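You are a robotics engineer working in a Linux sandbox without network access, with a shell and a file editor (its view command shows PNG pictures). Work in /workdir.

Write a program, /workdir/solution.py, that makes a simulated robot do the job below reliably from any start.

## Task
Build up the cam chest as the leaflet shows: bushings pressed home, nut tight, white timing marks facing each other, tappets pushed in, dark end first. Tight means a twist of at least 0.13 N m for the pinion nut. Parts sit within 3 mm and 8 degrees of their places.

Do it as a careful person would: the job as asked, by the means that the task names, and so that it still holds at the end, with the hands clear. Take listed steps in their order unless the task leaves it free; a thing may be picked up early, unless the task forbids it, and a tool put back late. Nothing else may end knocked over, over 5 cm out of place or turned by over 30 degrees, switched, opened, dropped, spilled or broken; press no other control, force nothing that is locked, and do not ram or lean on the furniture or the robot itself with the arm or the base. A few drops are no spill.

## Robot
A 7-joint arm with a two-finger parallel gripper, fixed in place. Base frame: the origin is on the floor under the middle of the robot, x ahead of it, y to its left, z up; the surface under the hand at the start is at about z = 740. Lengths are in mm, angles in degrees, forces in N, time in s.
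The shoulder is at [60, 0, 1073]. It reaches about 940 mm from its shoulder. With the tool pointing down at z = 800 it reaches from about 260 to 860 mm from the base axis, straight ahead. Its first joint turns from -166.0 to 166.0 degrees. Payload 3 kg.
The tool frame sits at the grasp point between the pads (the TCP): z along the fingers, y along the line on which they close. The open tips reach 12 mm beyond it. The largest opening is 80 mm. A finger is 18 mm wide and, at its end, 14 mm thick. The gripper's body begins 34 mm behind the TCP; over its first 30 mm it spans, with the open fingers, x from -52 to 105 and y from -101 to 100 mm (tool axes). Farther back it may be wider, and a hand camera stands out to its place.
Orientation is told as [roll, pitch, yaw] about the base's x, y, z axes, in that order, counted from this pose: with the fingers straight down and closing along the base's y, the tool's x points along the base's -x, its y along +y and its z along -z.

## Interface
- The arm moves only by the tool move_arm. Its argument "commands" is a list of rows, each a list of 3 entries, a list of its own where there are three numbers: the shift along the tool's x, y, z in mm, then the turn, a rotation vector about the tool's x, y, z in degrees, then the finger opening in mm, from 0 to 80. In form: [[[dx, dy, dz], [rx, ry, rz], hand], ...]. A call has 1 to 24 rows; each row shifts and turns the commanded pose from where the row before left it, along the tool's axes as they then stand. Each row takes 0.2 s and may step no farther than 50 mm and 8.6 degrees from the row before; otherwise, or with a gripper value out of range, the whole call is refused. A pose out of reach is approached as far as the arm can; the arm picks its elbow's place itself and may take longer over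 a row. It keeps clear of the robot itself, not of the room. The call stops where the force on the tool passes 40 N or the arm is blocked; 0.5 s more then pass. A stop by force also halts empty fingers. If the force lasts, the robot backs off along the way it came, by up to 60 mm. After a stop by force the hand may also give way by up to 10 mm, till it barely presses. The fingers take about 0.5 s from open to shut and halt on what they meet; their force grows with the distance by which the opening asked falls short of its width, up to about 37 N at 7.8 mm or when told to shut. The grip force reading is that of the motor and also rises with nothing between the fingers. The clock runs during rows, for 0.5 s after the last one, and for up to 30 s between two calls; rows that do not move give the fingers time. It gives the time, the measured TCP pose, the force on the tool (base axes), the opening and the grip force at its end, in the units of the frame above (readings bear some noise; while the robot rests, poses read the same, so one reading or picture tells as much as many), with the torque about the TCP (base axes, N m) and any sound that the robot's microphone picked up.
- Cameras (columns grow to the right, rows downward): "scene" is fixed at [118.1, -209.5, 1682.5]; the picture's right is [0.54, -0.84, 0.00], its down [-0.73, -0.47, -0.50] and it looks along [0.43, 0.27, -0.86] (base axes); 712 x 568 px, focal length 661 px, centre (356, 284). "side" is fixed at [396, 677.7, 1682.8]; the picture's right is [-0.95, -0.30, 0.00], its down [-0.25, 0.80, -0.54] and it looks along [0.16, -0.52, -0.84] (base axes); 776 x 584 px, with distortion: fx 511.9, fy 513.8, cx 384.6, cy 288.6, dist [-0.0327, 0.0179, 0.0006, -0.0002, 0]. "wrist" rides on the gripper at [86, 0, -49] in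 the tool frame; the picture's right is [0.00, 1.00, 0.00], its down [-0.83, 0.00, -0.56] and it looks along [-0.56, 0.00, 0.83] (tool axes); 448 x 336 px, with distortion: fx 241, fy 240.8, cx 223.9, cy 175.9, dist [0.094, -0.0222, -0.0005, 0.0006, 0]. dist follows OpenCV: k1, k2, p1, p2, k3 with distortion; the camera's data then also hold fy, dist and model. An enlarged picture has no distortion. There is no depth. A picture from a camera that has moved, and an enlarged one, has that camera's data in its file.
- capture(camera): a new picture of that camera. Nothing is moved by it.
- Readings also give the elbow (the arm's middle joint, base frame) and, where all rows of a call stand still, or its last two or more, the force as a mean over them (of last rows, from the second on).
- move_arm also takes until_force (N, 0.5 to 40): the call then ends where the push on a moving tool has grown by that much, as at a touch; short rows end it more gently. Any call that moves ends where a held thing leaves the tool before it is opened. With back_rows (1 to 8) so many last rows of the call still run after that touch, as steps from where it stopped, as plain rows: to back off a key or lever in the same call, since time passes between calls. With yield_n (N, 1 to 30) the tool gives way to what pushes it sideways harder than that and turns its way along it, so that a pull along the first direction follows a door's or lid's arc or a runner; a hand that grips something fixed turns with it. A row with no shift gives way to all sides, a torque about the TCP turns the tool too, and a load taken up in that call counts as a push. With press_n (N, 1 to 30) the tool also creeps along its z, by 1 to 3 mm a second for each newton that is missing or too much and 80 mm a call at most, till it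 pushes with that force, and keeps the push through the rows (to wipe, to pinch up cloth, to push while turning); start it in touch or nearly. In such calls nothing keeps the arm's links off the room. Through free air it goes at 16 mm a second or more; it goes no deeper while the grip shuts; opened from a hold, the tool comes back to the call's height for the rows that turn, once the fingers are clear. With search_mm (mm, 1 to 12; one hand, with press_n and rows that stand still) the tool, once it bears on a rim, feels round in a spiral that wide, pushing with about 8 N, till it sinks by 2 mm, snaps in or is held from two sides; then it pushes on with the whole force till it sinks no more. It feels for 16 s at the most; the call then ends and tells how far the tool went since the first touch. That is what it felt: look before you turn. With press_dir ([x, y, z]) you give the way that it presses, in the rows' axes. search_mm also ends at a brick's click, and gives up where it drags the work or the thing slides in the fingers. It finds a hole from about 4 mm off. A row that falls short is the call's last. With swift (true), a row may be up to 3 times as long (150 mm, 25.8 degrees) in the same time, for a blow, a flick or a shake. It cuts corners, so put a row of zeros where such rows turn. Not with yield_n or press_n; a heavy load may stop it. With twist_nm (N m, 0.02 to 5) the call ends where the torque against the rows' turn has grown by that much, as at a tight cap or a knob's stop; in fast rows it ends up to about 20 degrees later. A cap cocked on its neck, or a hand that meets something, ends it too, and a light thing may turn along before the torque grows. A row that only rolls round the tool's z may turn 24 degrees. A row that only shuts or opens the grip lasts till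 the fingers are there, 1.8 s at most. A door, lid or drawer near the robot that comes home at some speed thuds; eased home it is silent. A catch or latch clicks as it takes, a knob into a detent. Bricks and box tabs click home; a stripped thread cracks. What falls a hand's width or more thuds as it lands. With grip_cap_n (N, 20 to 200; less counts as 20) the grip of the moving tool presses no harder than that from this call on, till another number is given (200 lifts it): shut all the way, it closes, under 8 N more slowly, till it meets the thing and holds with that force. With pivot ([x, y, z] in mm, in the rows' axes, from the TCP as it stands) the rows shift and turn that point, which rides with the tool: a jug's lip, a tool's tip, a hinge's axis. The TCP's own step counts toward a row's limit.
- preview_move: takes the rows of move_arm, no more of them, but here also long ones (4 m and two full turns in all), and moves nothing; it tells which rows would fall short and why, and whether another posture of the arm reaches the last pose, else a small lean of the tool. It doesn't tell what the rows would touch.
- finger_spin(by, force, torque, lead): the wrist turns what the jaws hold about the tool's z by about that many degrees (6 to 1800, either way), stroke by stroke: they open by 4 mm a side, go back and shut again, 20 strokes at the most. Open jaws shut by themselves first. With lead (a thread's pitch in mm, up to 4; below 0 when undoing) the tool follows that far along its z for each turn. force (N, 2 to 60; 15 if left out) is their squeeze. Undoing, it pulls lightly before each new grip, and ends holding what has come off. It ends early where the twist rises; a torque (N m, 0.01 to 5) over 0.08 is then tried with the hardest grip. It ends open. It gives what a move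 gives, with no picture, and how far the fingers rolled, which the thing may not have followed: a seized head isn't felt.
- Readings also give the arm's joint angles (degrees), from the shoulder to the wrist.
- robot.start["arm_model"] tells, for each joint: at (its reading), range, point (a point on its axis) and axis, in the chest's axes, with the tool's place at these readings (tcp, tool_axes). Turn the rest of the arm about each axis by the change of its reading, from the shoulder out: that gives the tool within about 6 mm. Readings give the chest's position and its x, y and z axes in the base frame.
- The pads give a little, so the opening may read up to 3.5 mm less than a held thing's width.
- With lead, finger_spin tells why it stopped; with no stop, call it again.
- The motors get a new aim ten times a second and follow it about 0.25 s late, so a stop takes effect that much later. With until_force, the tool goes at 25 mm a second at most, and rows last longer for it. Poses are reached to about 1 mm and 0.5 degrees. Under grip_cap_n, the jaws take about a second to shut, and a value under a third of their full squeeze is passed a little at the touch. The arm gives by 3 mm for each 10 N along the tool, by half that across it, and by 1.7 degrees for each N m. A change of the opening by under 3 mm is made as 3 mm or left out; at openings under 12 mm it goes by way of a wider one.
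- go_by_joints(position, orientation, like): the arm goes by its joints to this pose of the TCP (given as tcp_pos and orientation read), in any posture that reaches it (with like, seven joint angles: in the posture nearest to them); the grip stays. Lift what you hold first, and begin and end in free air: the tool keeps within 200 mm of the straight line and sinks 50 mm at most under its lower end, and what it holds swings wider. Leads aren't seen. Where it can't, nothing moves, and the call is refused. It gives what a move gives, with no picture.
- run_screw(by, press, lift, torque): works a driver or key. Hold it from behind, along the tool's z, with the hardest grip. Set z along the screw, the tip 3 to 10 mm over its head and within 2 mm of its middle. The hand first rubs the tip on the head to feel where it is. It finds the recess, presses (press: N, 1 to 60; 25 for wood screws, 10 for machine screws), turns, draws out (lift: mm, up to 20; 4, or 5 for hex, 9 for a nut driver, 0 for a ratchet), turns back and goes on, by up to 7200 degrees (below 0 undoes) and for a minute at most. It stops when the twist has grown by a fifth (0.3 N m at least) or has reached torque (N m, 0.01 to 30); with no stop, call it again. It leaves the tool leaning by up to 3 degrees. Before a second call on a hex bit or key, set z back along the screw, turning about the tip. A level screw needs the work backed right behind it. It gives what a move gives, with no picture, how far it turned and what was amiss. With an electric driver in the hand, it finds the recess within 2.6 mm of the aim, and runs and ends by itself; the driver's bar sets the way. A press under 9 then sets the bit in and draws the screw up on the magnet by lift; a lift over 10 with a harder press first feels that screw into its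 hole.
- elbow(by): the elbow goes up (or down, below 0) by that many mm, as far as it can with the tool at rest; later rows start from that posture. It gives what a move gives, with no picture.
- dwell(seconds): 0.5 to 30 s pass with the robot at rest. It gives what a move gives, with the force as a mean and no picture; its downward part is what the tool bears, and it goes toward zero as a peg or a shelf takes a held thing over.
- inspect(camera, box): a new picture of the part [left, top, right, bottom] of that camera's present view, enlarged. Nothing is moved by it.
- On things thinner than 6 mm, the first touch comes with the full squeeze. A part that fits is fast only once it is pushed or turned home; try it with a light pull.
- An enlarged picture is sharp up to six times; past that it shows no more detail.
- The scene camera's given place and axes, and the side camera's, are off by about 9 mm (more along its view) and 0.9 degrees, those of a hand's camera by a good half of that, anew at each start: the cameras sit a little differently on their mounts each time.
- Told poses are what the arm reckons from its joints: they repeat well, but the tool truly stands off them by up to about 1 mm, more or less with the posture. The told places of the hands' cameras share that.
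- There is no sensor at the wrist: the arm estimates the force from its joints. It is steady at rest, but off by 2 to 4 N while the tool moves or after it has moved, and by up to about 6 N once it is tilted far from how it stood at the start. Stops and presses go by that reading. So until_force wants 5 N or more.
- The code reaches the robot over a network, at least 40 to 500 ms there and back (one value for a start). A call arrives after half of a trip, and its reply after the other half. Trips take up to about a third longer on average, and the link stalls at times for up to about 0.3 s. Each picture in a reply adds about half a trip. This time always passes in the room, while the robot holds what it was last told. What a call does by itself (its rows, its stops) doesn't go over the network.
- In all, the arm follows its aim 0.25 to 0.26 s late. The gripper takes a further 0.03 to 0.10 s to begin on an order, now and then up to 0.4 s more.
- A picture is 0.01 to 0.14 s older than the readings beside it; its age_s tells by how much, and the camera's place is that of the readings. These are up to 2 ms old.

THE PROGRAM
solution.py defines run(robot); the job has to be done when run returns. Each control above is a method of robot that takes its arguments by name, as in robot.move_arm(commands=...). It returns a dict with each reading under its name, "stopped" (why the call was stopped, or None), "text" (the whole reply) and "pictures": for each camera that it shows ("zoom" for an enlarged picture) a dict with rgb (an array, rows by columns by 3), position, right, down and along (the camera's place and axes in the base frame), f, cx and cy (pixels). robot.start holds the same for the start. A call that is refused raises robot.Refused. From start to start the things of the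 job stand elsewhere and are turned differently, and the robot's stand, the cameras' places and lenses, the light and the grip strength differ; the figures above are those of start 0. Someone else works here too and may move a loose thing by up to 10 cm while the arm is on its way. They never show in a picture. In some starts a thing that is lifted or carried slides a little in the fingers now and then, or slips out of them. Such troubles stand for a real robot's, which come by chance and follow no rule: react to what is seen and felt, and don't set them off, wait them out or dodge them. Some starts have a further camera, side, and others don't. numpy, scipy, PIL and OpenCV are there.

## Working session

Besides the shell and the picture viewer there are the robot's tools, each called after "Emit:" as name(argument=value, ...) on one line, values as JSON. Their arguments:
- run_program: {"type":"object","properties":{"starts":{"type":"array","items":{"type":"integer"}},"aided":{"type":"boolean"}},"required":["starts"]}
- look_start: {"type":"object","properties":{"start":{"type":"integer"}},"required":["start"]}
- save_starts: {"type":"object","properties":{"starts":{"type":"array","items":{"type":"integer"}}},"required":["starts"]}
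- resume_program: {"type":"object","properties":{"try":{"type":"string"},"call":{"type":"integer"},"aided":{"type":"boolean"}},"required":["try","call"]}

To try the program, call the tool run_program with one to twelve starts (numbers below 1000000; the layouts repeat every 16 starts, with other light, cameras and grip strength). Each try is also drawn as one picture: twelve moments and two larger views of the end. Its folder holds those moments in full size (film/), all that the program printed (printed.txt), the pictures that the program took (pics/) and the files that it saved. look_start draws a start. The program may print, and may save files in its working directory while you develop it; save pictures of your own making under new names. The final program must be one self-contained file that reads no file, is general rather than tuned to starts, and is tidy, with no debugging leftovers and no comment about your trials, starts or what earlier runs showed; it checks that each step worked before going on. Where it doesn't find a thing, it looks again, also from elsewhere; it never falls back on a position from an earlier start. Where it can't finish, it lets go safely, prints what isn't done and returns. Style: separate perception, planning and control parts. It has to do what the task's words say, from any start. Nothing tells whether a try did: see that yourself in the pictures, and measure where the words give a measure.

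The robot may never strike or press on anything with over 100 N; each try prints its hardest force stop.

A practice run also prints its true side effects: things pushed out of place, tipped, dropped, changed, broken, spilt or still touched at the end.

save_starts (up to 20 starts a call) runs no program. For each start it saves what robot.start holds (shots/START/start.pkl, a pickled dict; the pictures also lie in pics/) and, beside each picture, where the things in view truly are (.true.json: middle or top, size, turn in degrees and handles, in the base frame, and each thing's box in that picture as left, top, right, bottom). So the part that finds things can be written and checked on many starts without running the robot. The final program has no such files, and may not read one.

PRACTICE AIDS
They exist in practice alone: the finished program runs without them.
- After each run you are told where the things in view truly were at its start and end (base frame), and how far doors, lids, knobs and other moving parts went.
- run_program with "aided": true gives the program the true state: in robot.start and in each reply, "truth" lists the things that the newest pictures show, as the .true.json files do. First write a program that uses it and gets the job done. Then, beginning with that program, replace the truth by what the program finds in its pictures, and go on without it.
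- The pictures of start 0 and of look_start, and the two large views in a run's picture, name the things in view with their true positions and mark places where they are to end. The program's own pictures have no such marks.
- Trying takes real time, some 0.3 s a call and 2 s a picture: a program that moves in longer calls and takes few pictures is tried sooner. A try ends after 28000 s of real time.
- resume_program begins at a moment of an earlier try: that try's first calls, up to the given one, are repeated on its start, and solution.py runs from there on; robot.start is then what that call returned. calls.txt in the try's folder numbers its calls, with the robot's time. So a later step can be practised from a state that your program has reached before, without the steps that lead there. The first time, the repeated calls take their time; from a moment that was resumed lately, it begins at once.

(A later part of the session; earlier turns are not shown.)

```bash
cd /workdir; sed -n 331,620p src/c_perception.py
```

```text
    total, count = np.zeros(360), np.full(360, 0.5)
    for view in views:
        eye, pixels = view.camera.p, view.project(pose @ spots).reshape(-1, 360, 2)
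        hidden = np.any([solid.hides(pose @ spots, eye) for solid in [*Thing(kind, pose).solids, *view.fingers, *screens]], 0)
        seen = (view.shows(pixels) & ~hidden.reshape(-1, 360)).all(0)
        pale = np.log((view.sample(pixels) / view.mount.white).min(-1) + 8)
        contrast = pale - np.maximum(np.roll(pale, 14, 1), np.roll(pale, -14, 1))
        total += seen * np.sort(contrast, 0)[:3].mean(0).clip(0)
        count += seen
    white = ndimage.gaussian_filter1d(total / count, 3, mode="wrap")
    score = sum(np.interp(angles + mark, angles, white, period=360) for mark in kind.marks)
    spin = angles[score.argmax()]
    return pose @ Pose(R=yawed(spin)), score.max() - score[np.abs(wrap(angles - spin)) > 20].max()


def marked_side(kind, pose, views, screens):
    """A gear whose two sides differ only by a mark, turned over if the side that should bear it is seen bare."""
    def evidence(way):
        facing = np.mean([np.clip(2 * unit(view.camera.p - way.p) @ way.axis, 0, 1) for view in views] or 0)
        return spin_by_marks(kind, way, views, screens)[1] - 0.15 * facing

    return max(pose, pose @ Pose(kind.length * EZ, turn(180 * level(kind.marks[0]))), key=evidence)


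def fit_part(kind, pose, views, screens=(), freedom=(4, 4, 4, 15, 15, 15), about=None, spin_known=False):
    """A part at its exact pose, from a rough one."""
    pose, _ = fit_pose(kind, pose, views, (2.5, 2, 1.5, 1.5, 1, 1), freedom, screens, about)
    starts = [pose]
    if kind.marks and pose.axis[2] > -0.1:
        starts = [pose] * spin_known + [spin_by_marks(kind, pose, views, screens)[0]]
    fits = [fit_pose(kind, start, views, (1.5, 1, 0.7, 0.5, 0.4, 0.4), freedom, screens, about) for start in starts]
    return Thing(kind, *max(fits, key=lambda fit: fit[1]))


def sight_in_hand(kind, hold, contact, view, screens):
    """A held part's pose in the tool's frame, as a view shows it. It may have slid along the pads or turned between them.

    One view tells little of the distance along its line of sight, so any but an upright slide counts only where it is plain.
    """
    held = view.tool @ hold
    pads = Pose(held @ contact, view.tool.R @ turn(heading(view.tool.R[2, ::-2]) * EY))
    if len(view.trace(kind, held, screens)[0]) < 40:
        return hold

    def best_fit(starts, slide):
        starts = [held.turned(turn(pitch * pads.R[:, 1]), pads.p).shifted(pads.R @ (aside, 0, up)) for aside, up, pitch in starts]
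        fits = [fit_pose(kind, start, [view], (2.5, 2, 1.5, 1, 1, 0.7, 0.5, 0.4), (slide, 0.15, 3, 0.5, 6, 2), screens, pads)
                for start in starts]
        return max(((support - 0.004 * norm(pose.p - held.p) - 0.003 * angle_between(pose.axis, held.axis), pose)
                    for pose, support in fits), key=lambda found: found[0])

    merit, pose = best_fit(itertools.product([0], (0, 3, -3, -6, -9), [0]), 0.3)
    freer = best_fit(itertools.product([0], (0, -4, 4), (0, -10, 10)), 4)
    if max(merit, freer[0]) < Finder.SURE:
        freer = best_fit(itertools.product((-7, 0, 7), (-9, -3, 3, 9), range(-45, 46, 15)), 4)
    if freer[0] > merit + 0.07:
        merit, pose = freer
    return view.tool.inverse() @ pose if merit > Finder.PRESENT else hold


def rest_axes(kind, tilt):
    """The ways that a part may be turned when it rests with this tilt."""
    if tilt % 180 == 0:
        return [turn(tilt * EY) @ yawed(spin) for spin in kind.spins]
    yaws = range(0, 180 if kind.reversible and tilt == 90 else 360, 12 if 30 < tilt < 150 else 24)
    return [yawed(yaw) @ turn(tilt * EY) @ yawed(30) for yaw in yaws]


def hunch_at(kind, tilt, view, pixel, ground, reach=12):
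    """The resting pose near that pixel that agrees best with one view, and its score."""
    axes, anchor = rest_axes(kind, tilt), kind.face[1] * EZ if kind.colour in PAINTS else kind.middle
    rise = ((axes[0] @ anchor)[2] - kind.lowest(axes[0])) * EZ
    spot = ground.hit(view.camera.p - rise, view.rays(pixel)) + rise
    scale = view.scale(spot)
    steps = np.arange(-int(reach * scale), int(reach * scale) + 1, 2 if scale * kind.radius > 22 else 1)
    shifts = np.stack(np.meshgrid(steps, steps), -1).reshape(-1, 2)
    best = (-1.0, None)
    for R in axes:
        _, pixels, normals = view.trace(kind, Pose(spot - R @ anchor, R))
        every = 1 + len(pixels) // 90
        scores = view.agreement(pixels[::every], normals[::every], shifts)
        if scores.max() > best[0]:
            best = (scores.max(), Pose(view.onto_level(pixel + shifts[scores.argmax()], spot[2]) - R @ anchor, R))
    return best


def sweep(kind, pose, view, views, screens, bench):
    """Slides a pose found in one view along its line of sight till the other views agree best with it."""
    middle = pose @ kind.middle
    sight = view.camera.p - middle
    lifts = np.arange(max(-24, round(bench - pose.p[2] - kind.lowest(pose.R)) - 6), 46)[:, None] * sight / sight[2]
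    scores, count = np.zeros(len(lifts)), 0.5
    for other in views:
        if norm(other.told.p - view.told.p) > 20 and other.sees(middle, 8, screens):
            _, pixels, normals = other.trace(kind, pose)
            scores += other.agreement(pixels, normals, other.project(middle + lifts) - other.project(middle))
            count += 1
    best = (scores - 0.002 * np.abs(lifts[:, 2])).argmax()
    return scores[best] / count, pose.shifted(lifts[best])


def has_its_colour(kind, pose, views):
    """Whether the part's face has the right colour in half of the views. Tipped metal mirrors the bench and always passes."""
    if kind.colour not in PAINTS and pose.axis[2] < 0.7:
        return True
    votes = []
    for view in views:
        spots = unhidden(ring((kind.face[1] + 0.1) * EZ, kind.face[0]), pose.local(view.camera.p), kind.solids)
        pixels = view.project(unhidden(placed(spots, pose), view.camera.p, view.fingers)[:, 0])
        if view.shows(pixels).sum() > 5:
            colour = np.median(view.sample(pixels[view.shows(pixels)][None]), 1, keepdims=True)
            votes += [colour_mask(colour / view.mount.white, kind.colour).item()] * bool(colour.max() < 250)
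    return 2 * sum(votes) >= len(votes)


def credit(kind, pose, views, screens):
    """How far a fit's support can be trusted: fully only if more than one view shows much of the part, in its colour."""
    shares = [len(view.trace(kind, pose, screens)[0]) / len(kind.edges(pose.local(view.camera.p))) for view in views]
    return min(1.0, np.minimum(shares, 0.55).sum() / 0.8) * (1.0 if has_its_colour(kind, pose, views) else 0.5)


def make_out(kind, pose, views, screens):
    """A part that is thought to be at about that pose, with as much support as can be trusted."""
    part = fit_part(kind, pose, views, screens)
    if kind is PINION:
        part = fit_part(kind, marked_side(kind, part.pose, views, screens), views, screens)
    return replace(part, support=part.support * credit(kind, part.pose, views, screens))


def balance_white(chest, pose, views, mount):
    """Takes the bare metal between the chest's coloured patches as grey."""
    spots = pose @ np.array([seat @ vec(-48.3, y, chest.BLOCK_TOP) for seat in chest.SEATS.values() for y in (-14, 14)])
    colours = np.vstack([view.sample(view.project(spots)[None])[0][[view.sees(spot) for spot in spots]] for view in views])
    mount.white = np.median(colours / colours.max(1, keepdims=True).clip(1), 0)


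class Ground:
    """What a lost part may have come down on: the bench, the chest and the parts that are in it."""

    def __init__(self, scene):
        self.levels = scene.bench + np.arange(104, -1, -2)
        self.obstacles = Obstacles([solid for thing in (scene.chest, *scene.fitted) for solid in thing.solids])

    def hit(self, start, way=-EZ):
        points = start + np.outer((self.levels - start[2]) / min(way[2], -1e-3), way)
        return points[np.r_[(self.obstacles.distances(points[:-1]) == 0).any(0), True].argmax()]


class Scene:
    """What is known to be on the bench."""

    LOW, HIGH = (-280, -520), (330, 530)

    def __init__(self, chest):
        self.chest, self.fixtures, self.loose, self.fitted = chest, [], [], []

    @property
    def bench(self):
        return self.chest.pose.p[2]

    def missing(self, kind):
        return NEEDED[kind] - sum(part.kind is kind for part in self.loose + self.fitted)

    def loose_ones(self, kind):
        return [part for part in self.loose if part.kind is kind]

    def is_in_chest(self, part):
        return self.chest.kind.SPACE.distance(self.chest.pose.local(part.middle)) < 0

    def forget(self, part):
        self.loose.remove(min(self.loose, key=lambda known: norm(known.middle - part.middle)))

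    def parts_solids(self, but=()):
        return [solid for part in self.loose + self.fitted if part not in but for solid in part.solids]

    def solids(self, but=()):
        return [solid for thing in (self.chest, *self.fixtures) for solid in thing.solids] + self.parts_solids(but)

    def at_rest(self, part):
        """A fitted pose made square to the bench if it nearly is, and kept out of it."""
        pose, tilt = part.pose, angle_between(part.pose.axis, EZ)
        if abs(wrap(tilt, 90)) < 5:
            square = yawed(heading(pose.axis)) @ turn((tilt - wrap(tilt, 90)) * EY) @ EZ
            pose = pose.turned(swing(pose.axis, square), pose @ (part.kind.face[1] * EZ))
        return Thing(part.kind, pose.raised(max(0, self.bench - pose.p[2] - part.kind.lowest(pose.R))), part.support)

    def screens(self):
        """The large solids that may hide a part."""
        return [solid.moved(self.chest.pose) for solid in self.chest.kind.screens] + self.cards()

    def cards(self):
        return [thing.solids[0] for thing in self.fixtures if thing.kind is LEAFLET]

    def refit(self, part, views):
        """A part at the pose that fresh views give it."""
        screens = self.screens() + self.parts_solids(but=[part])
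        return self.at_rest(fit_part(part.kind, part.pose, views, screens, (3, 3, 0.5, 2, 2, 6), spin_known=True))

    def showing(self, part, views):
        """The views that have a part's place in plain sight."""
        screens = self.screens() + self.parts_solids(but=[part])
        return [view for view in views if view.sees(part.middle, 30, screens)]

    def still_there(self, part, views):
        seen = self.refit(part, views)
        return seen.support > Finder.PRESENT and norm(seen.middle - part.middle) < 4

    def recount(self, views):
        """Forgets the loose parts whose places are seen empty in several views."""
        self.loose = [part for part in self.loose if len(near := self.showing(part, views)) < 2 or self.still_there(part, near)]

    def lined_up(self, part, way, views):
        """A part as the views show it in that place or up to some way out of it, or None."""
        kind, home, screens = part.kind, part.pose, self.screens() + self.parts_solids()
        seen = max((fit_part(kind, home @ Pose(out * EZ, yawed(spin)), views, screens, (0.2, 0.2, 3, 0.5, 0.5, 6), home, True)
                    for out in np.arange(0, way, 4) for spin in kind.spins), key=lambda fit: fit.support)
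        return seen if seen.support > Finder.PRESENT else None

    def find_fixtures(self, views):
        """Finds the leaflet and the trays, and the parts that lie in the trays' slots."""
        frame = self.chest.pose
        self.fixtures = [find_fixture(LEAFLET, views, frame, (120, -350), (350, 350), np.arange(-30, 30, 0.7))]
        for fixture in TRAYS:
            self.fixtures.append(find_fixture(fixture, views, frame, self.LOW, self.HIGH, range(0, 180, 3), self.fixtures))
            for pose in [self.fixtures[-1].pose @ slot for slot in fixture.slots]:
                part = fit_part(fixture.load, pose, [view for view in views if view.sees(pose.p)], freedom=(3, 3, 2, 3, 3, 3))
                if part.support > Finder.PRESENT:
                    self.loose.append(self.at_rest(part))


class Finder:
    """Looks in a set of views for the parts that a scene is missing: at the busy spots, and everywhere round a place."""

    SURE, PRESENT, DOUBTFUL = 0.41, 0.33, 0.2

    def __init__(self, scene, views, place=None, radius=0):
        self.scene, self.views, self.screens, self.ground = scene, views, scene.screens(), Ground(scene)
        self.hints = [(view, pixel) for view in views if place is not None for pixel in spots_round(view, place, radius)]
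        self.spots = {view: busy_spots(view, scene.bench + 10, self.screens) for view in views}
        self.pass_over(scene.parts_solids())

    def pass_over(self, solids):
        """Drops the busy spots that these solids account for."""
        for view, solid in itertools.product(self.views, solids):
            pixels = self.spots[view]
            self.spots[view] = pixels[~solid.hides(view.onto_level(pixels, self.scene.bench), view.camera.p, 7)]

    def leads(self, kind, tilt):
        if kind.colour in PAINTS and tilt < 80:
            return [(view, view.project(spot)) for view in self.views
                    for spot in colour_spots(view, kind.colour, self.scene.bench + 45, 150, 3500) if view.sees(spot, 0, self.scene.cards())]
        return [(view, pixel) for view, pixels in self.spots.items() for pixel in pixels] + self.hints

    def candidates(self, kind, tilt):
        """Parts of that kind that seem to rest with about that tilt, best supported first."""
        hunches = [(*hunch_at(kind, tilt, view, pixel, self.ground), view) for view, pixel in self.leads(kind, tilt)]
        swept = [(score, *sweep(kind, pose, view, self.views, self.screens, self.scene.bench))
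                 for score, pose, view in sorted(hunches, key=lambda hunch: -hunch[0])[:60]]
        parts, screens = [], self.screens + self.scene.parts_solids()
        for _, _, pose in sorted(swept, key=lambda hunch: -hunch[0] - 1.5 * hunch[1]):
            middle = pose @ kind.middle
            earlier = [part.support for part in parts if norm(part.middle - middle) < 10]
            if len(parts) < 12 and len(earlier) < 3 and max(earlier, default=0) < 0.48 and not self.is_known(Thing(kind, pose)):
                parts.append(make_out(kind, pose, [view for view in self.views if view.sees(middle, 5, self.screens)], screens))
        return sorted(parts, key=lambda part: -part.support)

    def is_known(self, part):
        return any(known.kind is part.kind and norm(known.middle - part.middle) < 6 for known in self.scene.loose + self.scene.fitted)

    def is_new(self, part):
        """Whether a part takes up room that nothing else does."""
        scene = self.scene
        solids = [*scene.chest.solids, *scene.parts_solids(), *(fixture.solids[0] for fixture in scene.fixtures)]
        return not self.is_known(part) and all(solid.distance(part.middle) > min(2, part.kind.length - 4) for solid in solids)

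    def take_stock(self):
        """Adds the missing parts that the views show beyond doubt to the scene, and gives the doubtful ones."""
        doubtful = []
        for rank, kind in itertools.product(range(5), NEEDED):
            if rank < len(kind.tilts) and self.scene.missing(kind):
                for part in self.candidates(kind, kind.tilts[rank]):
                    if part.support > self.SURE and self.scene.missing(kind) and self.is_new(part):
                        self.scene.loose.append(self.scene.at_rest(part))
                        self.pass_over(part.solids)
                    elif part.support > self.DOUBTFUL:
                        doubtful.append(part)
        return sorted(filter(self.is_new, doubtful), key=lambda part: -part.support)
```

```bash
cd /workdir; sed -n 1,260p src/d_planning.py
```

```text
# ======================================================================================
# Planning
# ======================================================================================

@dataclass(frozen=True)
class Grip:
    """How a sort of part is taken: across its axis at some height on it, or else by its two ends.

    Bites: how far the tips may reach past that point, best first. Leans: the angles between hand and axis with which it
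    can be fitted. Sides: the headings that it offers, if not all. Slack: the tilt from which it rights itself when put down.
    Skew: how far the jaws are out of square with it till they shut. Aside: how far it is off the middle of the pads.
    """

    height: float
    width: float
    bites: tuple
    leans: tuple = (0,)
    sides: tuple = ()
    slack: float = 0.0
    play: float = 8.0
    endwise: bool = False
    skew: float = 0.0
    aside: float = 0.0

    @property
    def opening(self):
        return self.width + self.play

    @property
    def point(self):
        return self.height * EZ

    def tool_on(self, part, side, lean, bite):
        """The tool's pose for this grip. A leaning hand takes a low part with its lower corner."""
        R = part.pose.R @ yawed(side) @ turn(self.skew * EX) @ turn(lean * (EX if self.endwise else EY)) @ DOWN
        is_low = (part.pose.R @ self.point)[2] - part.kind.lowest(part.pose.R) < 8
        aside = self.aside or -np.clip(10 * R[2, 0], -5, 5) * is_low
        return Pose(part.pose @ self.point - R @ (aside, 0, FINGER_TIP - bite), R)

    def makeshift(self, skew, aside):
        """A narrower version of the grip, for getting a part out of a tight spot."""
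        return replace(self, skew=skew, aside=aside, play=5 + abs(skew) / 3, bites=(7, 4, 2, 0.5, -0.4))

    def clamped(self, hold):
        """A part's pose in the tool's frame once the pads have centred it and squared it up."""
        contact, squared = hold @ self.point, unit(hold.axis * ((0, 1, 0) if self.endwise else (1, 0, 1)))
        return hold.turned(swing(hold.axis, squared), contact).shifted(-contact * EY)


GRIPS = {
    BUSHING: [Grip(15.6, 24.8, (9, 6, 4, 2.5, 0.5), slack=26), Grip(10, 19.5, (6, 2), slack=15, endwise=True)],
    WORM: [Grip(23, 25, (6, 4), slack=15), Grip(15.5, 30.5, (6, 2), slack=15, endwise=True)],
    PINION: [Grip(5, 30.5, (3.3, 2, 0.7), sides=tuple(80 + np.arange(22) * 180 / 11), slack=20),
             Grip(5, 9.5, (6, 2), slack=15, endwise=True)],
    NUT: [Grip(5.5, 16.6, (3.7, 2.5, 1), sides=tuple(range(0, 360, 15)), slack=20), Grip(5.5, 10.5, (5, 2), slack=15, endwise=True)],
    SHIM: [Grip(1.5, 25.3, (4, 0.5, -0.3), sides=tuple(range(0, 360, 10)), slack=25, play=6.7)],
    TAPPET: [Grip(37.5, 18.5, (9.7, 8, 5.5), leans=(90, -90)), Grip(18, 18.5, (8, 4)), Grip(58, 18.5, (8, 4))],
    **dict.fromkeys(GEARS.values(), [Grip(63, 15.5, (9.5, 7, 5), leans=(0, 20, -20, 30, -30, 40, -40)),
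                                     Grip(7, 14, (7, 4)), Grip(45, 56, (9, 5))]),
}
MAKESHIFTS = [(0, 0), (0, 6), (0, -6), (12, 0), (-12, 0), (24, 0), (-24, 0)]


@dataclass
class Move:
    """Take a part with the tool at some pose, and let go of it at the target: in its place, or on the bench with some tilt."""

    part: Thing
    grip: Grip
    tool: Pose
    target: Pose = None
    tilt: float = None

    @property
    def hold(self):
        return self.tool.inverse() @ self.part.pose

    @property
    def bite(self):
        return FINGER_TIP - (self.hold @ self.grip.point)[2]

    @property
    def final(self):
        return self.tilt is None


@dataclass
class Drag:
    """Press on a part with the shut fingertips, with the tool at some pose, and slide it along a way, given as shifts from its place."""

    part: Thing
    tool: Pose
    way: np.ndarray
    final = False


def backed_off(tool):
    """The pose from which the fingers go in over a part."""
    return tool.shifted(-28 * tool.axis)


def first(options):
    """The first option that isn't None, if any."""
    return next(filter(None, options), None)


def cheapest(options):
    """The possible ones of some (cost, option) pairs, cheapest first."""
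    return sorted((option for option in options if option[0] < np.inf), key=lambda option: option[0])


@cache
def finger_points(opening):
    return np.vstack([box.skin(4) for box in finger_boxes(opening)])


PAD_POINTS = Box((-8, 0, -6), (8, 0, FINGER_TIP - 1)).skin(2)
BODY_POINTS = np.vstack([box.skin(spacing) for box, spacing in zip(HAND_BODY, (8, 16, 10, 14, 11))])


def eye_at(eye, yaw, pitch):
    """The tool's pose that puts the hand camera at that place."""
    R = yawed(yaw) @ turn(pitch * EY) @ DOWN
    return Pose(eye - R @ TOLD_CAMERA.p, R)


def looking_at(point, distance, yaw, pitch):
    pose = eye_at(point, yaw, pitch)
    return pose.shifted(-distance * pose.R @ TOLD_CAMERA.axis)


class Planner:
    """Chooses holds, places to put things down and routes that keep the hand and the arm clear of the scene."""

    HOVER, LEEWAYS = 200, (6, 3)

    def __init__(self, kinematics, scene):
        self.kinematics, self.scene = kinematics, scene
        self.tried, self.leeway = [], self.LEEWAYS[0]

    def hover(self, tool, height=HOVER):
        """That pose lifted to a height over the bench; by default to where a held part clears all that is on it."""
        return tool.raised(max(0, self.scene.bench + height - tool.p[2]))

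    def bearing(self, place):
        return heading(place - self.kinematics.shoulder)

    def lookouts(self):
        """High poses from which to look for the chest, beginning where it is thought to be."""
        first = self.bearing(self.scene.chest.pose.p)
        middle = vec(*self.kinematics.shoulder[:2], self.scene.bench + 380)
        return [eye_at(middle + out * level(first + aside), first + aside, 12)
                for out in (400, 330) for aside in (0, -35, 35, -70, 70, -105, 105)]

    def chest_stations(self):
        chest = self.scene.chest.pose
        return [looking_at(chest @ vec(10, 0, 60), distance, chest.yaw + yaw, pitch)
                for yaw, pitch, distance in ((0, 30, 300), (-80, 0, 240), (0, 0, 200), (90, 0, 240), (170, 0, 220), (160, 28, 300))]

    def survey_stations(self):
        """Poses that show the whole bench. For its far half the hand turns so that the camera is outermost."""
        chest, stations = self.scene.chest.pose, []
        for far, places in ((True, (0, 170, 320, 460)), (False, (490, 340, 170, 0, -170, -340, -490)), (True, (-460, -320, -170))):
            for eye in chest @ [(90 if far else -130, y, 340) for y in places]:
                bearing = self.bearing(eye)
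                eye -= level(bearing) * max(0, norm((eye - self.kinematics.shoulder)[:2]) - (800 if far else 560))
                stations.append(eye_at(eye, bearing + 180, 30) if far else eye_at(eye, (bearing + chest.yaw) / 2, 24))
        return stations

    def nooks(self):
        """Places in the chest and on the trays where a lost part is easily overlooked."""
        return ([self.scene.chest.pose @ vec(20, y, 60) for y in (0, -90, 90)],
                [tray.pose @ vec(0, y, 25) for tray in self.scene.fixtures if tray.kind in TRAYS for y in (-50, 50)])

    def stations_round(self, place, distance):
        """Poses with a clear view of a place, each from a side as unlike the earlier ones as can be."""
        obstacles, screens = Obstacles(self.scene.solids()), [solid for solid in self.scene.screens() if solid.distance(place) > 5]
        stations = [looking_at(place, distance + more, self.bearing(place) + yaw, pitch)
                    for yaw in range(-90, 200, 30) for pitch, more in ((0, 30), (15, 0), (34, 0), (55, 30))]
        stations = [station for _, station in cheapest((self.cost(station, 80, obstacles), station) for station in stations)
                    if not any(solid.hides(place[None], station @ TOLD_CAMERA.p)[0] for solid in screens)]
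        sights = []
        while stations:
            station = max(stations, key=lambda s: min([45] + [angle_between(s.R @ TOLD_CAMERA.axis, sight) for sight in sights]))
            stations.remove(station)
            sights.append(station.R @ TOLD_CAMERA.axis)
            yield station

    def arm_gap(self, joints, obstacles):
        """The least room round the hand's neck, the wrist and the forearm."""
        tool, points, _ = self.kinematics.forward(joints)
        balls = np.vstack([tool @ np.outer((-130, -170, -215), EZ), np.linspace(points[4], points[3], 5)])
        room = np.minimum(obstacles.distances(balls).min(0), balls[:, 2] - self.scene.bench)
        return (room - (50, 52, 65, 95, 90, 80, 80, 90)).min()

    def can_rise(self, tool, above):
        """Whether the leaflet, which overhangs the bench, leaves room to go straight up from a pose to the posture above it."""
        if not self.scene.cards():
            return True
        cards, top = Obstacles(self.scene.cards()), self.hover(tool)
        return (all((cards.gaps(tool.towards(top, share) @ BODY_POINTS) > 8 + 6 * share).all() for share in (1, 0.75, 0.5, 0.25))
                and self.arm_gap(above, cards) > 2)

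    def cost(self, tool, opening, obstacles):
        """How awkward a pose of the hand is: infinite where it would touch something or is out of reach."""
        if tool.axis[2] > -0.4 or self.kinematics.is_too_far(tool):
            return np.inf
        fingers, body = tool @ finger_points(opening), tool @ BODY_POINTS
        if fingers[:, 2].min() < self.scene.bench + 0.7 or body[:, 2].min() < self.scene.bench + 6:
            return np.inf
        finger_gaps = obstacles.gaps(fingers) - 1
        if (finger_gaps < 0).any() or ((body_gaps := obstacles.gaps(body) - self.leeway) < 0).any():
            return np.inf
        above = self.kinematics.solve(self.hover(tool))
        joints = self.kinematics.solve(tool, above)
        margin = min(self.kinematics.margin(above), self.kinematics.margin(joints)) - 3
        if margin < 0 or (arm_gap := self.arm_gap(joints, obstacles)) < 0 or not self.can_rise(tool, above):
            return np.inf
        tight = np.exp(-np.r_[finger_gaps / 3, body_gaps / 8, arm_gap / 20, margin / 10]).sum()
        return tight + angle_between(tool.axis, -EZ) / 30

    def repeat_cost(self, tool):
        """What counts against a pose with which a part has been tried before."""
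        repeats = sum(norm(tool.p - tried.p) < 8 and norm(turn_of(tool.R.T @ tried.R)) < 14 for tried in self.tried)
        return 2 * repeats if repeats < 2 else np.inf

    def pick_cost(self, move, obstacles):
        """Like `cost`, but the way in and the shutting fingers have to be clear too."""
        grip, tool = move.grip, move.tool
        cost = self.cost(tool, grip.opening, obstacles)
        if cost == np.inf or (obstacles.gaps(tool @ finger_points(grip.width)) < 0.2).any():
            return np.inf
        own, hand = Obstacles(move.part.solids), tool @ np.vstack([finger_points(grip.opening), BODY_POINTS])
        if any(own.distances(hand - back * tool.axis).min() < 1.2 for back in (0, 6, 14)):
            return np.inf
        if any(own.distances(tool @ (PAD_POINTS + side * grip.width * EY)).min() > 0.8 for side in (0.5, -0.5)):
            return np.inf
        return cost + 0.2 * self.cost(backed_off(tool), grip.opening, obstacles) + self.repeat_cost(tool)

    def picks(self, part, grip, leans, obstacles, every_side=False):
        """The costs and ways to pick a part up with these leans, best first."""
        found = []
        for lean in leans:
            sides = [side for side in grip.sides or heading(part.pose.R[2]) + np.arange(0, 360, 10)
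                     if grip.tool_on(part, side, lean, 0).axis[2] < -0.4]
            for rank, bite in enumerate(grip.bites):
                moves = [Move(part, grip, grip.tool_on(part, side, lean, bite)) for side in sides]
                options = cheapest((self.pick_cost(move, obstacles) + 1.5 * rank + abs(lean) / 60, move) for move in moves)
                found += options if every_side else options[:1]
        return cheapest(found)

    def best_goal(self, step, hold, grip, obstacles, shortfalls=(0,)):
        """The goal of a step that a part in this hold is best brought to, or as little short of it as need be. None if there is none."""
        for shortfall in shortfalls:
            goals = [goal.shifted(shortfall * goal.axis) for goal in step.goals]
            costs = (self.cost(goal.shifted(goal.axis) @ hold.inverse(), grip.opening, obstacles) for goal in goals)
            if options := cheapest(zip(costs, goals)):
                return options[0][1]
```

```bash
cd /workdir; sed -n 261,510p src/d_planning.py
```

```text
        return None

    def free_spots(self, obstacles, count=3):
        """Roomy places that are easy to reach, away from the bench's edges."""
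        grid = np.array(list(itertools.product(range(-190, 151, 20), range(-330, 431, 20), [0])))
        spots, inland = self.scene.chest.pose @ grid, np.minimum(grid[:, :2] - Scene.LOW, Scene.HIGH - grid[:, :2]).min(1)
        reach = norm((spots - self.kinematics.shoulder)[:, :2])
        room = obstacles.distances(spots + 10 * EZ).min(0)
        worth = room.clip(0, 100) + 0.5 * inland.clip(0, 170) - 0.3 * (np.abs(reach - 520) - 90).clip(0)
        found = []
        for _ in range(count):
            found.append(spots[worth.argmax()])
            worth[norm(spots - found[-1]) < 90] = -np.inf
        return found

    def put_downs(self, move, tilt, spots, obstacles):
        """The costs and ways to end a move on one of the spots, so that the part settles with that tilt."""
        kind, grip, hold = move.part.kind, move.grip, move.hold
        pitches = sorted(range(-60, 61), key=abs)
        misses = [abs(angle_between(turn(pitch * EY) @ DOWN @ hold.axis, EZ) - tilt) for pitch in pitches]
        options = {next(((pitch, miss) for pitch, miss in zip(pitches, misses) if miss <= 0.6 + share * grip.slack), None)
                   for share in (0, 0.4, 0.7, 1)} - {None}
        found = []
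        for (pitch, miss), spot, yaw in itertools.product(options, spots, range(0, 360, 30)):
            R = yawed(yaw) @ turn(pitch * EY) @ DOWN @ hold.R
            target = Pose(spot - R @ kind.middle * (1, 1, 0) + (0.5 - kind.lowest(R)) * EZ, R)
            found.append((self.cost(target @ hold.inverse(), grip.opening, obstacles) + miss / 12, replace(move, target=target, tilt=tilt)))
        return cheapest(found)

    def resting_place(self, move):
        """Where a part that can't be fitted after all is put: on a free spot, or else back where it was."""
        obstacles = Obstacles(self.scene.solids())
        spots = self.free_spots(obstacles)
        return next((shift.target for tilt in move.part.kind.tilts for _, shift in self.put_downs(move, tilt, spots, obstacles)),
                    move.part.pose.raised(0.5))

    def upright(self, place, opening, tool):
        """A clear pose at a place with the fingers straight down, turned as much like that pose of the tool as can be."""
        obstacles = Obstacles(self.scene.solids())
        poses = [Pose(place, yawed(yaw) @ swing(tool.axis, -EZ) @ tool.R) for yaw in sorted(range(-180, 180, 20), key=abs)]
        return next((pose for pose in poses if self.cost(pose, opening, obstacles) < np.inf), poses[0])

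    def fitting(self, part, step, obstacles):
        """A move that takes a part straight to its place in a step, or None."""
        grip = GRIPS[part.kind][0]
        for lean in grip.leans if step else ():
            for _, move in self.picks(part.ways_round()[0], grip, [lean], obstacles, every_side=len(step.spins) == 1):
                if goal := self.best_goal(step, move.hold, grip, obstacles):
                    return replace(move, target=goal)
        return None

    def way_out(self, part, obstacles):
        """The shortest way on which a part can slide to where it is easily gripped, as shifts from its place. None if there is none."""
        kind, skin = part.kind, np.vstack([solid.skin(4) for solid in part.solids])
        tilt = min((*kind.rests, 180), key=lambda rest: abs(rest - angle_between(part.pose.axis, EZ)))
        lying, core = settled(kind, part.pose.raised(0.5), tilt), skin + 0.08 * (part.middle - skin) + 1.5 * EZ
        core = np.vstack([part.middle + EZ, core[obstacles.distances(core).min(0) > 2]])
        ways, seen = [[(0, 0, 0)]], {(0, 0, 0)}
        for way in ways:
            (x, y, _), slid = way[-1], Thing(kind, lying.shifted(way[-1]))
            if len(way) > 3 and x % 8 == y % 8 == 0 and self.picks(slid, GRIPS[kind][0], [-tilt], obstacles):
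                return np.array([*way[:-2:2], way[-1]], float)
            for shift in itertools.product((x, x - 4, x + 4), (y, y - 4, y + 4), [0]):
                if shift not in seen and len(way) < 40 and obstacles.gaps(core + shift, 1).all():
                    ways.append([*way, shift])
                seen.add(shift)
        return None

    def dragging(self, part, obstacles):
        """A move that slides a part as far along its way out as the hand can follow, or None.

        The hand's tilt, its yaw and the spot on which its lowest corner bears are drawn by lot and then varied for the better.
        """
        way, lot = self.way_out(part, obstacles), np.random.default_rng(0)
        if way is None:
            return None
        top = vec(*part.middle[:2], part.pose.p[2] - part.kind.lowest(-part.pose.R))

        def rated(choice):
            R = turn(55 * vec(*choice[:2], 0)) @ yawed(180 * choice[2]) @ DOWN
            tips, aside = finger_points(0) @ R.T, vec(*choice[3:], 0) / max(1, norm(choice[3:]))
            tool = Pose(top + part.kind.face[0] * aside - tips[tips[:, 2].argmin()], R)
            costs = list(itertools.takewhile(np.isfinite, (self.cost(tool.shifted(shift), 0, obstacles) for shift in way)))
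            cost = max(costs, default=np.inf) + 4 * norm(aside) + self.repeat_cost(tool) - 30 * len(costs) / len(way)
            return cost, choice, Drag(part, tool, way[:len(costs)])

        drawn = (option for option in map(rated, lot.uniform(-1, 1, (15000, 5))) if option[0] < np.inf)
        options = cheapest(itertools.islice(drawn, 20))
        for count in range(300 if options else 0):
            options = cheapest([*options, rated(options[count % min(4, len(options))][1] + lot.normal(0, (0.07, 0.07, 0.03, 0.2, 0.2)))])
        return next((drag for _, _, drag in options if len(drag.way) > 1), None)

    def shifts(self, part, grip, tilts, obstacles):
        """Moves that take a part with that grip and put it on a free spot with one of these tilts, best first."""
        leans, spots = (90, -90) if grip.endwise else range(-180, 180, 15 if grip.skew else 5), self.free_spots(obstacles)
        picks = cheapest(pick for way in part.ways_round() for pick in self.picks(way, grip, leans, obstacles))
        for tilt in tilts:
            options = ([(cost + more, shift) for more, shift in self.put_downs(move, tilt, spots, obstacles)] for cost, move in picks)
            yield from (move for _, move in cheapest(sum(itertools.islice(filter(None, options), 5), [])))

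    def fetching(self, part, makeshifts, obstacles):
        """A move that brings a part to a free spot anyhow, or None."""
        grips = (grip.makeshift(skew, aside) for skew, aside in makeshifts for grip in GRIPS[part.kind])
        tilts = (angle_between(part.pose.axis, EZ), *part.kind.rests)
        return first(move for grip in grips for move in self.shifts(part, grip, tilts, obstacles))

    def staging(self, part, step, obstacles):
        """A move that puts a part on a free spot, so that it is nearer to being fitted in a step, or None."""
        kind, grips = part.kind, GRIPS[part.kind]

        def standing_up(thing):
            return first(self.shifts(thing, grips[0], kind.rests[:1], obstacles))

        def laying_down(thing):
            for move in (move for grip in grips for move in itertools.islice(self.shifts(thing, grip, kind.rests[-1:], obstacles), 8)):
                laid = Thing(kind, settled(kind, move.target, move.tilt))
                if step and self.fitting(laid, step, obstacles) or standing_up(laid):
                    return move
            return None

        topples = grips[0].slack == 0 and part.pose.axis[2] < 0.9
        ways = (laying_down, standing_up) if topples else (standing_up, laying_down)
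        return first(way(part) for way in ways) or self.fetching(part, MAKESHIFTS[:1], obstacles)

    def moves(self, step):
        """Moves for a step, from the plainest to the most awkward, or None for each that is impossible.

        What has fallen into the chest comes first.
        """
        def all_but(*parts):
            return Obstacles(self.scene.solids(but=parts))

        fallen = list(filter(self.scene.is_in_chest, self.scene.loose))
        yield from (self.staging(part, None, all_but(part)) for part in fallen if part.kind is not step.kind)
        parts = [part for part in fallen if part.kind is step.kind] or self.scene.loose_ones(step.kind)
        parts.sort(key=lambda part: norm(part.middle - self.kinematics.shoulder))
        yield from (self.fitting(part, step, all_but(part)) for part in parts)
        yield from (self.staging(part, step, all_but(part)) for part in parts)
        for part in parts:
            for other in sorted(self.scene.loose, key=lambda other: norm(other.middle - part.middle))[1:4]:
                if norm(other.middle - part.middle) < 170 and self.staging(part, step, all_but(part, other)):
                    yield self.staging(other, None, all_but(other))
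        yield from (self.dragging(part, all_but(part)) for part in parts)
        yield from (self.fetching(part, MAKESHIFTS[1:], all_but(part)) for part in parts)

    def plan(self, step):
        """The next move for a step, or None. As a last resort the hand passes closer to things and failed picks are tried again."""
        for leeway in self.LEEWAYS:
            self.leeway = leeway
            if move := first(self.moves(step)):
                return move
            self.tried.clear()
        return None

    def is_clear(self, start, end, opening, load, obstacles, room=12):
        """Whether the joints can go straight from one posture to another, with that much room round the hand."""
        points = np.vstack([finger_points(opening)[::3], BODY_POINTS[::3], *load])
        way = norm(self.kinematics.forward(end)[0].p - self.kinematics.forward(start)[0].p)
        for joints in np.linspace(end, start, 2 + int(np.abs(end - start).max() / 8 + way / 20))[:-1]:
            hand = self.kinematics.forward(joints)[0] @ points
            if (obstacles.gaps(hand) < room).any() or hand[:, 2].min() < self.scene.bench + 45 + room or self.arm_gap(joints, obstacles) < 0:
                return False
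        return True

    def low_way(self, joints, start, goal, opening, load):
        """The lowest poses over a start and a goal between which a load can be carried, so that it has not far to fall."""
        obstacles, kinematics = Obstacles(self.scene.solids()), self.kinematics

        def will_do(outset, arrival):
            postures = kinematics.solve(self.hover(start, outset), joints), kinematics.solve(self.hover(goal, arrival))
            return min(map(kinematics.margin, postures)) > 1 and self.is_clear(*postures, opening, load, obstacles, 15)

        heights = range(80, self.HOVER, 15)
        arrival = next((height for height in heights if will_do(height, height)), self.HOVER)
        outset = next((height for height in heights if will_do(height, arrival)), arrival)
        return self.hover(start, outset), self.hover(goal, arrival)

    def route(self, joints, goal, opening, load=()):
        """Poses with their postures by way of which the arm gets to a goal, or None."""
        obstacles = Obstacles(self.scene.solids())

        def drawn_in(pose):
            out = (pose.p - self.kinematics.shoulder) * (1, 1, 0)
            place = pose.p - out + unit(out) * np.clip(norm(out), 400, 500)
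            return Pose((*place[:2], self.scene.bench + 330), swing(pose.axis, -EZ) @ pose.R)

        here = self.kinematics.forward(joints)[0]
        for stops in ([], [drawn_in(goal)], [drawn_in(here)], [drawn_in(here), drawn_in(goal)],
                      [here.raised(150), drawn_in(goal)], [drawn_in(here), goal.raised(150)]):
            postures = [joints] + [self.kinematics.solve(pose) for pose in (*stops, goal)]
            if (all(self.kinematics.margin(posture) > 1 for posture in postures[1:])
                    and all(self.is_clear(a, b, opening, load, obstacles) for a, b in itertools.pairwise(postures))):
                return list(zip((*stops, goal), postures[1:]))
        return None


def settled(kind, pose, tilt):
    """Where a part that is let go of just over the bench comes to rest with that tilt."""
    R = swing(pose.axis, yawed(heading(pose.axis)) @ turn(tilt * EY) @ EZ) @ pose.R
    return Pose(pose.p, R).raised(kind.lowest(pose.R) - 0.5 - kind.lowest(R))


@dataclass
class Step:
    """One part to be fitted: its home, how far it slides into it, and how far short of home it is let go of."""

    name: str
    kind: Kind
    home: Pose
    stroke: float
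    short: float = 0.0
    spins: tuple = tuple(range(0, 360, 10))

    @property
    def goals(self):
        return [self.home @ Pose(self.short * EZ, yawed(spin)) for spin in self.spins]

    def mouth(self, goal):
        """The pose just outside the part's place from which it slides to a goal."""
        return goal.shifted((self.stroke - self.short + 3) * goal.axis)

    def is_home(self, part):
        """Whether a part that is lined up with its place is all the way in, and turned rightly if it has marks."""
        return (part is not None and -4 < self.home.local(part.pose.p)[2] < 2.5
                and (not self.kind.marks or norm(turn_of(self.home.R.T @ part.pose.R)) < 7))


def leaflet_steps(chest):
    """The job in the leaflet's order, for a chest at that pose."""
    def over(place, height):
        return chest @ Pose(place + height * EZ)

    seats, shaft = Chest.SEATS, Chest.SHAFT
    guide = Pose((-10.6, 0, Chest.GUIDE_HEIGHT), turn(-90 * EY))
    return [*(Step(f"{name} bushing", BUSHING, over(seat.p, 28.6), 11.4, short=0.8) for name, seat in seats.items()),
            Step("worm", WORM, over(shaft, 40), 55),
            Step("pinion", PINION, over(shaft, 71), 24, spins=(0,)),
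            Step("nut", NUT, over(shaft, 81), 14, short=8.5),
            *(Step(gear.name, gear, over(seats[name].p, 31), 17.6, spins=(0,)) for name, gear in GEARS.items()),
            *(Step(f"{name} shim", SHIM, over(seat.p, 81), 22.5, short=5) for name, seat in seats.items()),
            *(Step(f"{name} tappet", TAPPET, chest @ seat @ guide, 50, short=25) for name, seat in seats.items())]


NUT_LEAD, NUT_TORQUE = 1.25, 0.2
NUDGES = [Pose(aside * level(way), yawed(spin)) for aside, way, spin in (
    (0, 0, 0), (0, 0, 4), (0, 0, -4), (0.8, 0, 0), (0.8, 180, 0), (0.8, 90, 2), (0.8, 270, -2), (0, 0, 8), (0, 0, -8),
    *((1.6, way, 0) for way in range(30, 360, 60)))]
```

```bash
cd /workdir; sed -n 1,250p src/e_control.py
```

```text
# ======================================================================================
# Control
# ======================================================================================

class Mishap(Exception):
    """Something didn't go as planned."""


class Refusal(Mishap):
    """The robot refused a call, and nothing has moved."""


class Arm:
    """The robot's controls, in terms of poses. `aim` follows the commanded pose, from which the rows count."""

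    def __init__(self, robot):
        self.robot, self.reading = robot, robot.start
        self.lens, self.mount = robot.start["pictures"]["wrist"], Mount()
        self.aim, self.asked_opening = self.pose, 80.0

    @property
    def pose(self):
        return Pose(self.reading["tcp_pos"], Rotation.from_euler("xyz", self.reading["orientation"], degrees=True).as_matrix() @ DOWN)

    @property
    def joints(self):
        return np.array(self.reading["joint angles"], float)

    @property
    def opening(self):
        return self.reading["opening"]

    def call(self, control, aim=None, **arguments):
        """Works a control that should end at some aim. False if the call was stopped."""
        try:
            self.reading = getattr(self.robot, control)(**arguments)
        except self.robot.Refused as refusal:
            raise Refusal(f"the robot refused a move: {refusal}") from None
        self.aim = self.pose if self.reading["stopped"] or aim is None else aim.towards(self.pose, 0.25)
        return not self.reading["stopped"]

    def follow(self, goal, step, **guards):
        """Goes straight towards a pose, by rows of at most that many mm. False if it was stopped on the way."""
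        start = self.aim
        count = int(max(norm(goal.p - start.p) / step, norm(turn_of(start.R.T @ goal.R)) / 6)) + 1
        for first in range(0, count, 24):
            poses = [start.towards(goal, (i + 1) / count) for i in range(first, min(count, first + 24))]
            rows = [[a.local(b.p).tolist(), turn_of(a.R.T @ b.R).tolist(), self.asked_opening]
                    for a, b in itertools.pairwise([self.aim, *poses])]
            if not self.call("move_arm", poses[-1], commands=rows, **guards):
                return False
        return True

    def line(self, goal, step=30):
        """Goes straight to a pose through free air."""
        if not self.follow(goal, step):
            raise Mishap(f"the arm was stopped: {self.reading['stopped']}")

    def feel(self, goal, step=1.2, force=7):
        """Goes slowly towards a pose till it touches something. Gives the distance that is left."""
        way = unit(goal.p - self.aim.p)
        arrived = self.follow(goal, step, until_force=force)
        left = (goal.p - self.pose.p) @ way
        if not arrived:
            self.aim = goal.shifted(-left * way)
        return left

    def settle(self, goal):
        """Repeats an aim till the arm, which sticks a little, is at just that height."""
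        for _ in range(5):
            if abs(self.pose.p[2] - goal.p[2]) > 0.45:
                self.line(goal)

    def jump(self, pose, joints):
        orientation = Rotation.from_matrix(pose.R @ DOWN).as_euler("xyz", degrees=True)
        if not self.call("go_by_joints", pose, position=pose.p.tolist(), orientation=orientation.tolist(), like=joints.tolist()):
            raise Mishap(f"the arm was stopped: {self.reading['stopped']}")

    def set_opening(self, opening):
        if opening != self.asked_opening:
            self.asked_opening = float(opening)
            self.line(self.aim)

    def spin(self, by, torque, lead):
        """Screws on what is between the fingers. True once it holds that torque."""
        self.call("finger_spin", by=by, force=25, torque=torque, lead=lead)
        self.asked_opening = self.opening
        return "rose to the torque" in self.reading["text"]

    def zoom(self, pixel, factor):
        """An enlarged picture round that pixel of the hand camera."""
        size = vec(*self.lens["rgb"].shape[1::-1])
        half = size / 2 / factor
        middle = np.clip(pixel, half, size - half)
        reply = self.robot.inspect(camera="wrist", box=np.r_[middle - half, middle + half].tolist())
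        return View(reply["pictures"]["zoom"], self.mount, self.opening)

    def view(self, point, width):
        """A picture that shows about so many mm round a point."""
        local = (self.pose @ TOLD_CAMERA @ self.mount.error).local(point)
        flat = cv2.projectPoints(local[None], np.zeros(3), np.zeros(3), np.eye(3), self.lens.get("dist"))[0].ravel()
        factor = self.lens["rgb"].shape[1] / self.lens["f"] * local[2] / width
        return self.zoom(vec(self.lens["cx"], self.lens["cy"]) + self.lens["f"] * flat, np.clip(factor, 1.15, 6))

    def close_up(self, part):
        return self.view(part.middle, 45 + 1.7 * max(part.kind.length, 2 * part.kind.radius))

    def quarters(self):
        """The hand camera's whole view, in four enlarged pictures."""
        rows, columns = self.lens["rgb"].shape[:2]
        return [self.zoom(corner, 1.85) for corner in itertools.product((0, columns), (0, rows))]


class Worker:
    """Moves the arm about the scene."""

    def __init__(self, arm, planner):
        self.arm, self.planner, self.scene = arm, planner, planner.scene

    def travel(self, goal, load=()):
        """Goes through free air to a pose, with the elbow up."""
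        route = self.planner.route(self.arm.joints, goal, round(self.arm.opening), load)
        if route is None:
            raise Mishap("there is no clear way to the next pose")
        for pose, joints in route:
            self.swing_to(pose, joints)

    def swing_to(self, pose, joints):
        """Goes straight by the joints. A way that the robot doesn't find at once is gone by halves."""
        halfway = (self.arm.joints + joints) / 2
        try:
            self.arm.jump(pose, joints)
        except Refusal:
            if np.abs(joints - halfway).max() < 10:
                self.arm.line(pose, 10)
            else:
                self.swing_to(self.planner.kinematics.forward(halfway)[0], halfway)
                self.swing_to(pose, joints)

    def reaches(self, goal):
        try:
            self.travel(goal)
        except Mishap:
            return False
        return True

    def rise(self):
        self.arm.line(self.planner.hover(self.arm.aim))

    def approach(self, goal, step):
        """Goes to a pose just over the work: straight if it is near, else by way of free air."""
        aim = self.arm.aim
        if norm(goal.p - aim.p) > 70 or angle_between(goal.R[:, 1], aim.R[:, 1]) > 15:
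            self.rise()
            self.travel(self.planner.hover(goal))
            self.arm.line(goal.raised(24))
        self.arm.line(goal, step)


class Scout(Worker):
    """Carries the camera round the bench and keeps the scene up to date. Its patience lasts for so many looks in vain."""

    visited, patience = (), 36

    def find_chest(self):
        for station in self.planner.lookouts():
            if self.reaches(station):
                view = self.arm.zoom((0, 0), 1)
                if pose := spot_chest(self.scene.chest.kind, view, self.scene.bench):
                    return pose
        raise Mishap("the cam chest can't be seen")

    def measure_chest(self):
        """Finds the chest's exact pose and the camera's mount. Gives the views that it took for this."""
        chest, mount = self.scene.chest, self.arm.mount
        chest.pose = self.find_chest()
        views, sightings = [], []
        for station in self.planner.chest_stations():
            if self.reaches(station):
                wide = self.arm.view(chest.pose @ vec(10, 0, 60), 500)
                sightings.append((wide, spot_chest(chest.kind, wide, self.scene.bench)))
                views += [self.arm.view(chest.pose @ vec(10, y, 60), 210) for y in (-60, 60)]
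        rough = calibrate_roughly(chest.kind, chest.pose, [sighting for sighting in sightings if sighting[1]], mount)
        chest.pose, support = calibrate(chest.kind, rough, views, mount)
        if support < 0.5:
            raise Mishap("the cam chest can't be measured")
        balance_white(chest.kind, chest.pose, views, mount)
        return views

    def sweep_bench(self):
        return [view for station in self.planner.survey_stations() if self.reaches(station) for view in self.arm.quarters()]

    def survey(self):
        chest = self.scene.chest
        close, views = self.measure_chest(), self.sweep_bench()
        chest.pose, _ = calibrate(chest.kind, chest.pose, close + views, self.arm.mount)
        self.scene.find_fixtures(views)
        self.take_stock(views)

    def look_round(self, place, wide=False):
        """Views of a place from three sides."""
        stations = (station for station in self.planner.stations_round(place, 280 if wide else 220) if self.reaches(station))
        self.arm.set_opening(80)
        return [view for _ in itertools.islice(stations, 3) for view in (self.arm.quarters() if wide else [self.arm.view(place, 170)])]

    def take_stock(self, views, place=None, radius=0):
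        """Looks for the missing parts in the views, and from close by where these leave a doubt."""
        scene = self.scene
        doubts = (part.middle for part in Finder(scene, views, place, radius).take_stock()
                  if scene.missing(part.kind) and all(norm(part.middle - visited) > 30 for visited in self.visited))
        for doubt in itertools.islice(doubts, 1 + sum(map(scene.missing, NEEDED))):
            self.visited += (doubt,)
            Finder(scene, self.look_round(doubt), doubt).take_stock()

    def ever_wider(self, place):
        """Sets of views to search, each with a place and the radius round it that is gone through thoroughly."""
        in_chest, on_trays = self.planner.nooks()
        close = self.look_round(place)
        self.scene.recount(close)
        yield close, place, 0
        yield close, place, 80
        wide = self.look_round(place, wide=True)
        yield wide, place, 0
        yield from ((self.look_round(nook), nook, 80) for nook in in_chest)
        yield self.sweep_bench(), None, 0
        yield wide, place, 160
        yield from ((self.look_round(nook), nook, 60) for nook in sorted(on_trays, key=lambda nook: norm(nook - place))[:4])

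    def search(self, kind, place):
        """Looks for a missing part, and for any that it has knocked away, beginning at the place where it was last."""
        scene, self.visited = self.scene, ()
        lacking = {other: scene.missing(other) - (other is kind) for other in NEEDED}
        for look in self.ever_wider(place):
            self.take_stock(*look)
            if self.patience == 0 or all(scene.missing(other) <= count for other, count in lacking.items()):
                return
            self.patience -= 1

    def part_in(self, step):
        """The part that is in a step's place or nearly, if any, as seen from here or else from three other sides."""
        part, way = Thing(step.kind, step.home), step.short + 14
        seen = self.scene.lined_up(part, way, [self.arm.close_up(part)])
        return seen if step.is_home(seen) else self.scene.lined_up(part, way, self.look_round(step.home @ (step.kind.length * EZ)))


class Fitter(Worker):
    """Handles the parts. `move` is the one that it works on, `hold` the part's pose in the tool's frame while it is held,
    and `place` where the part was last known to be free."""
```

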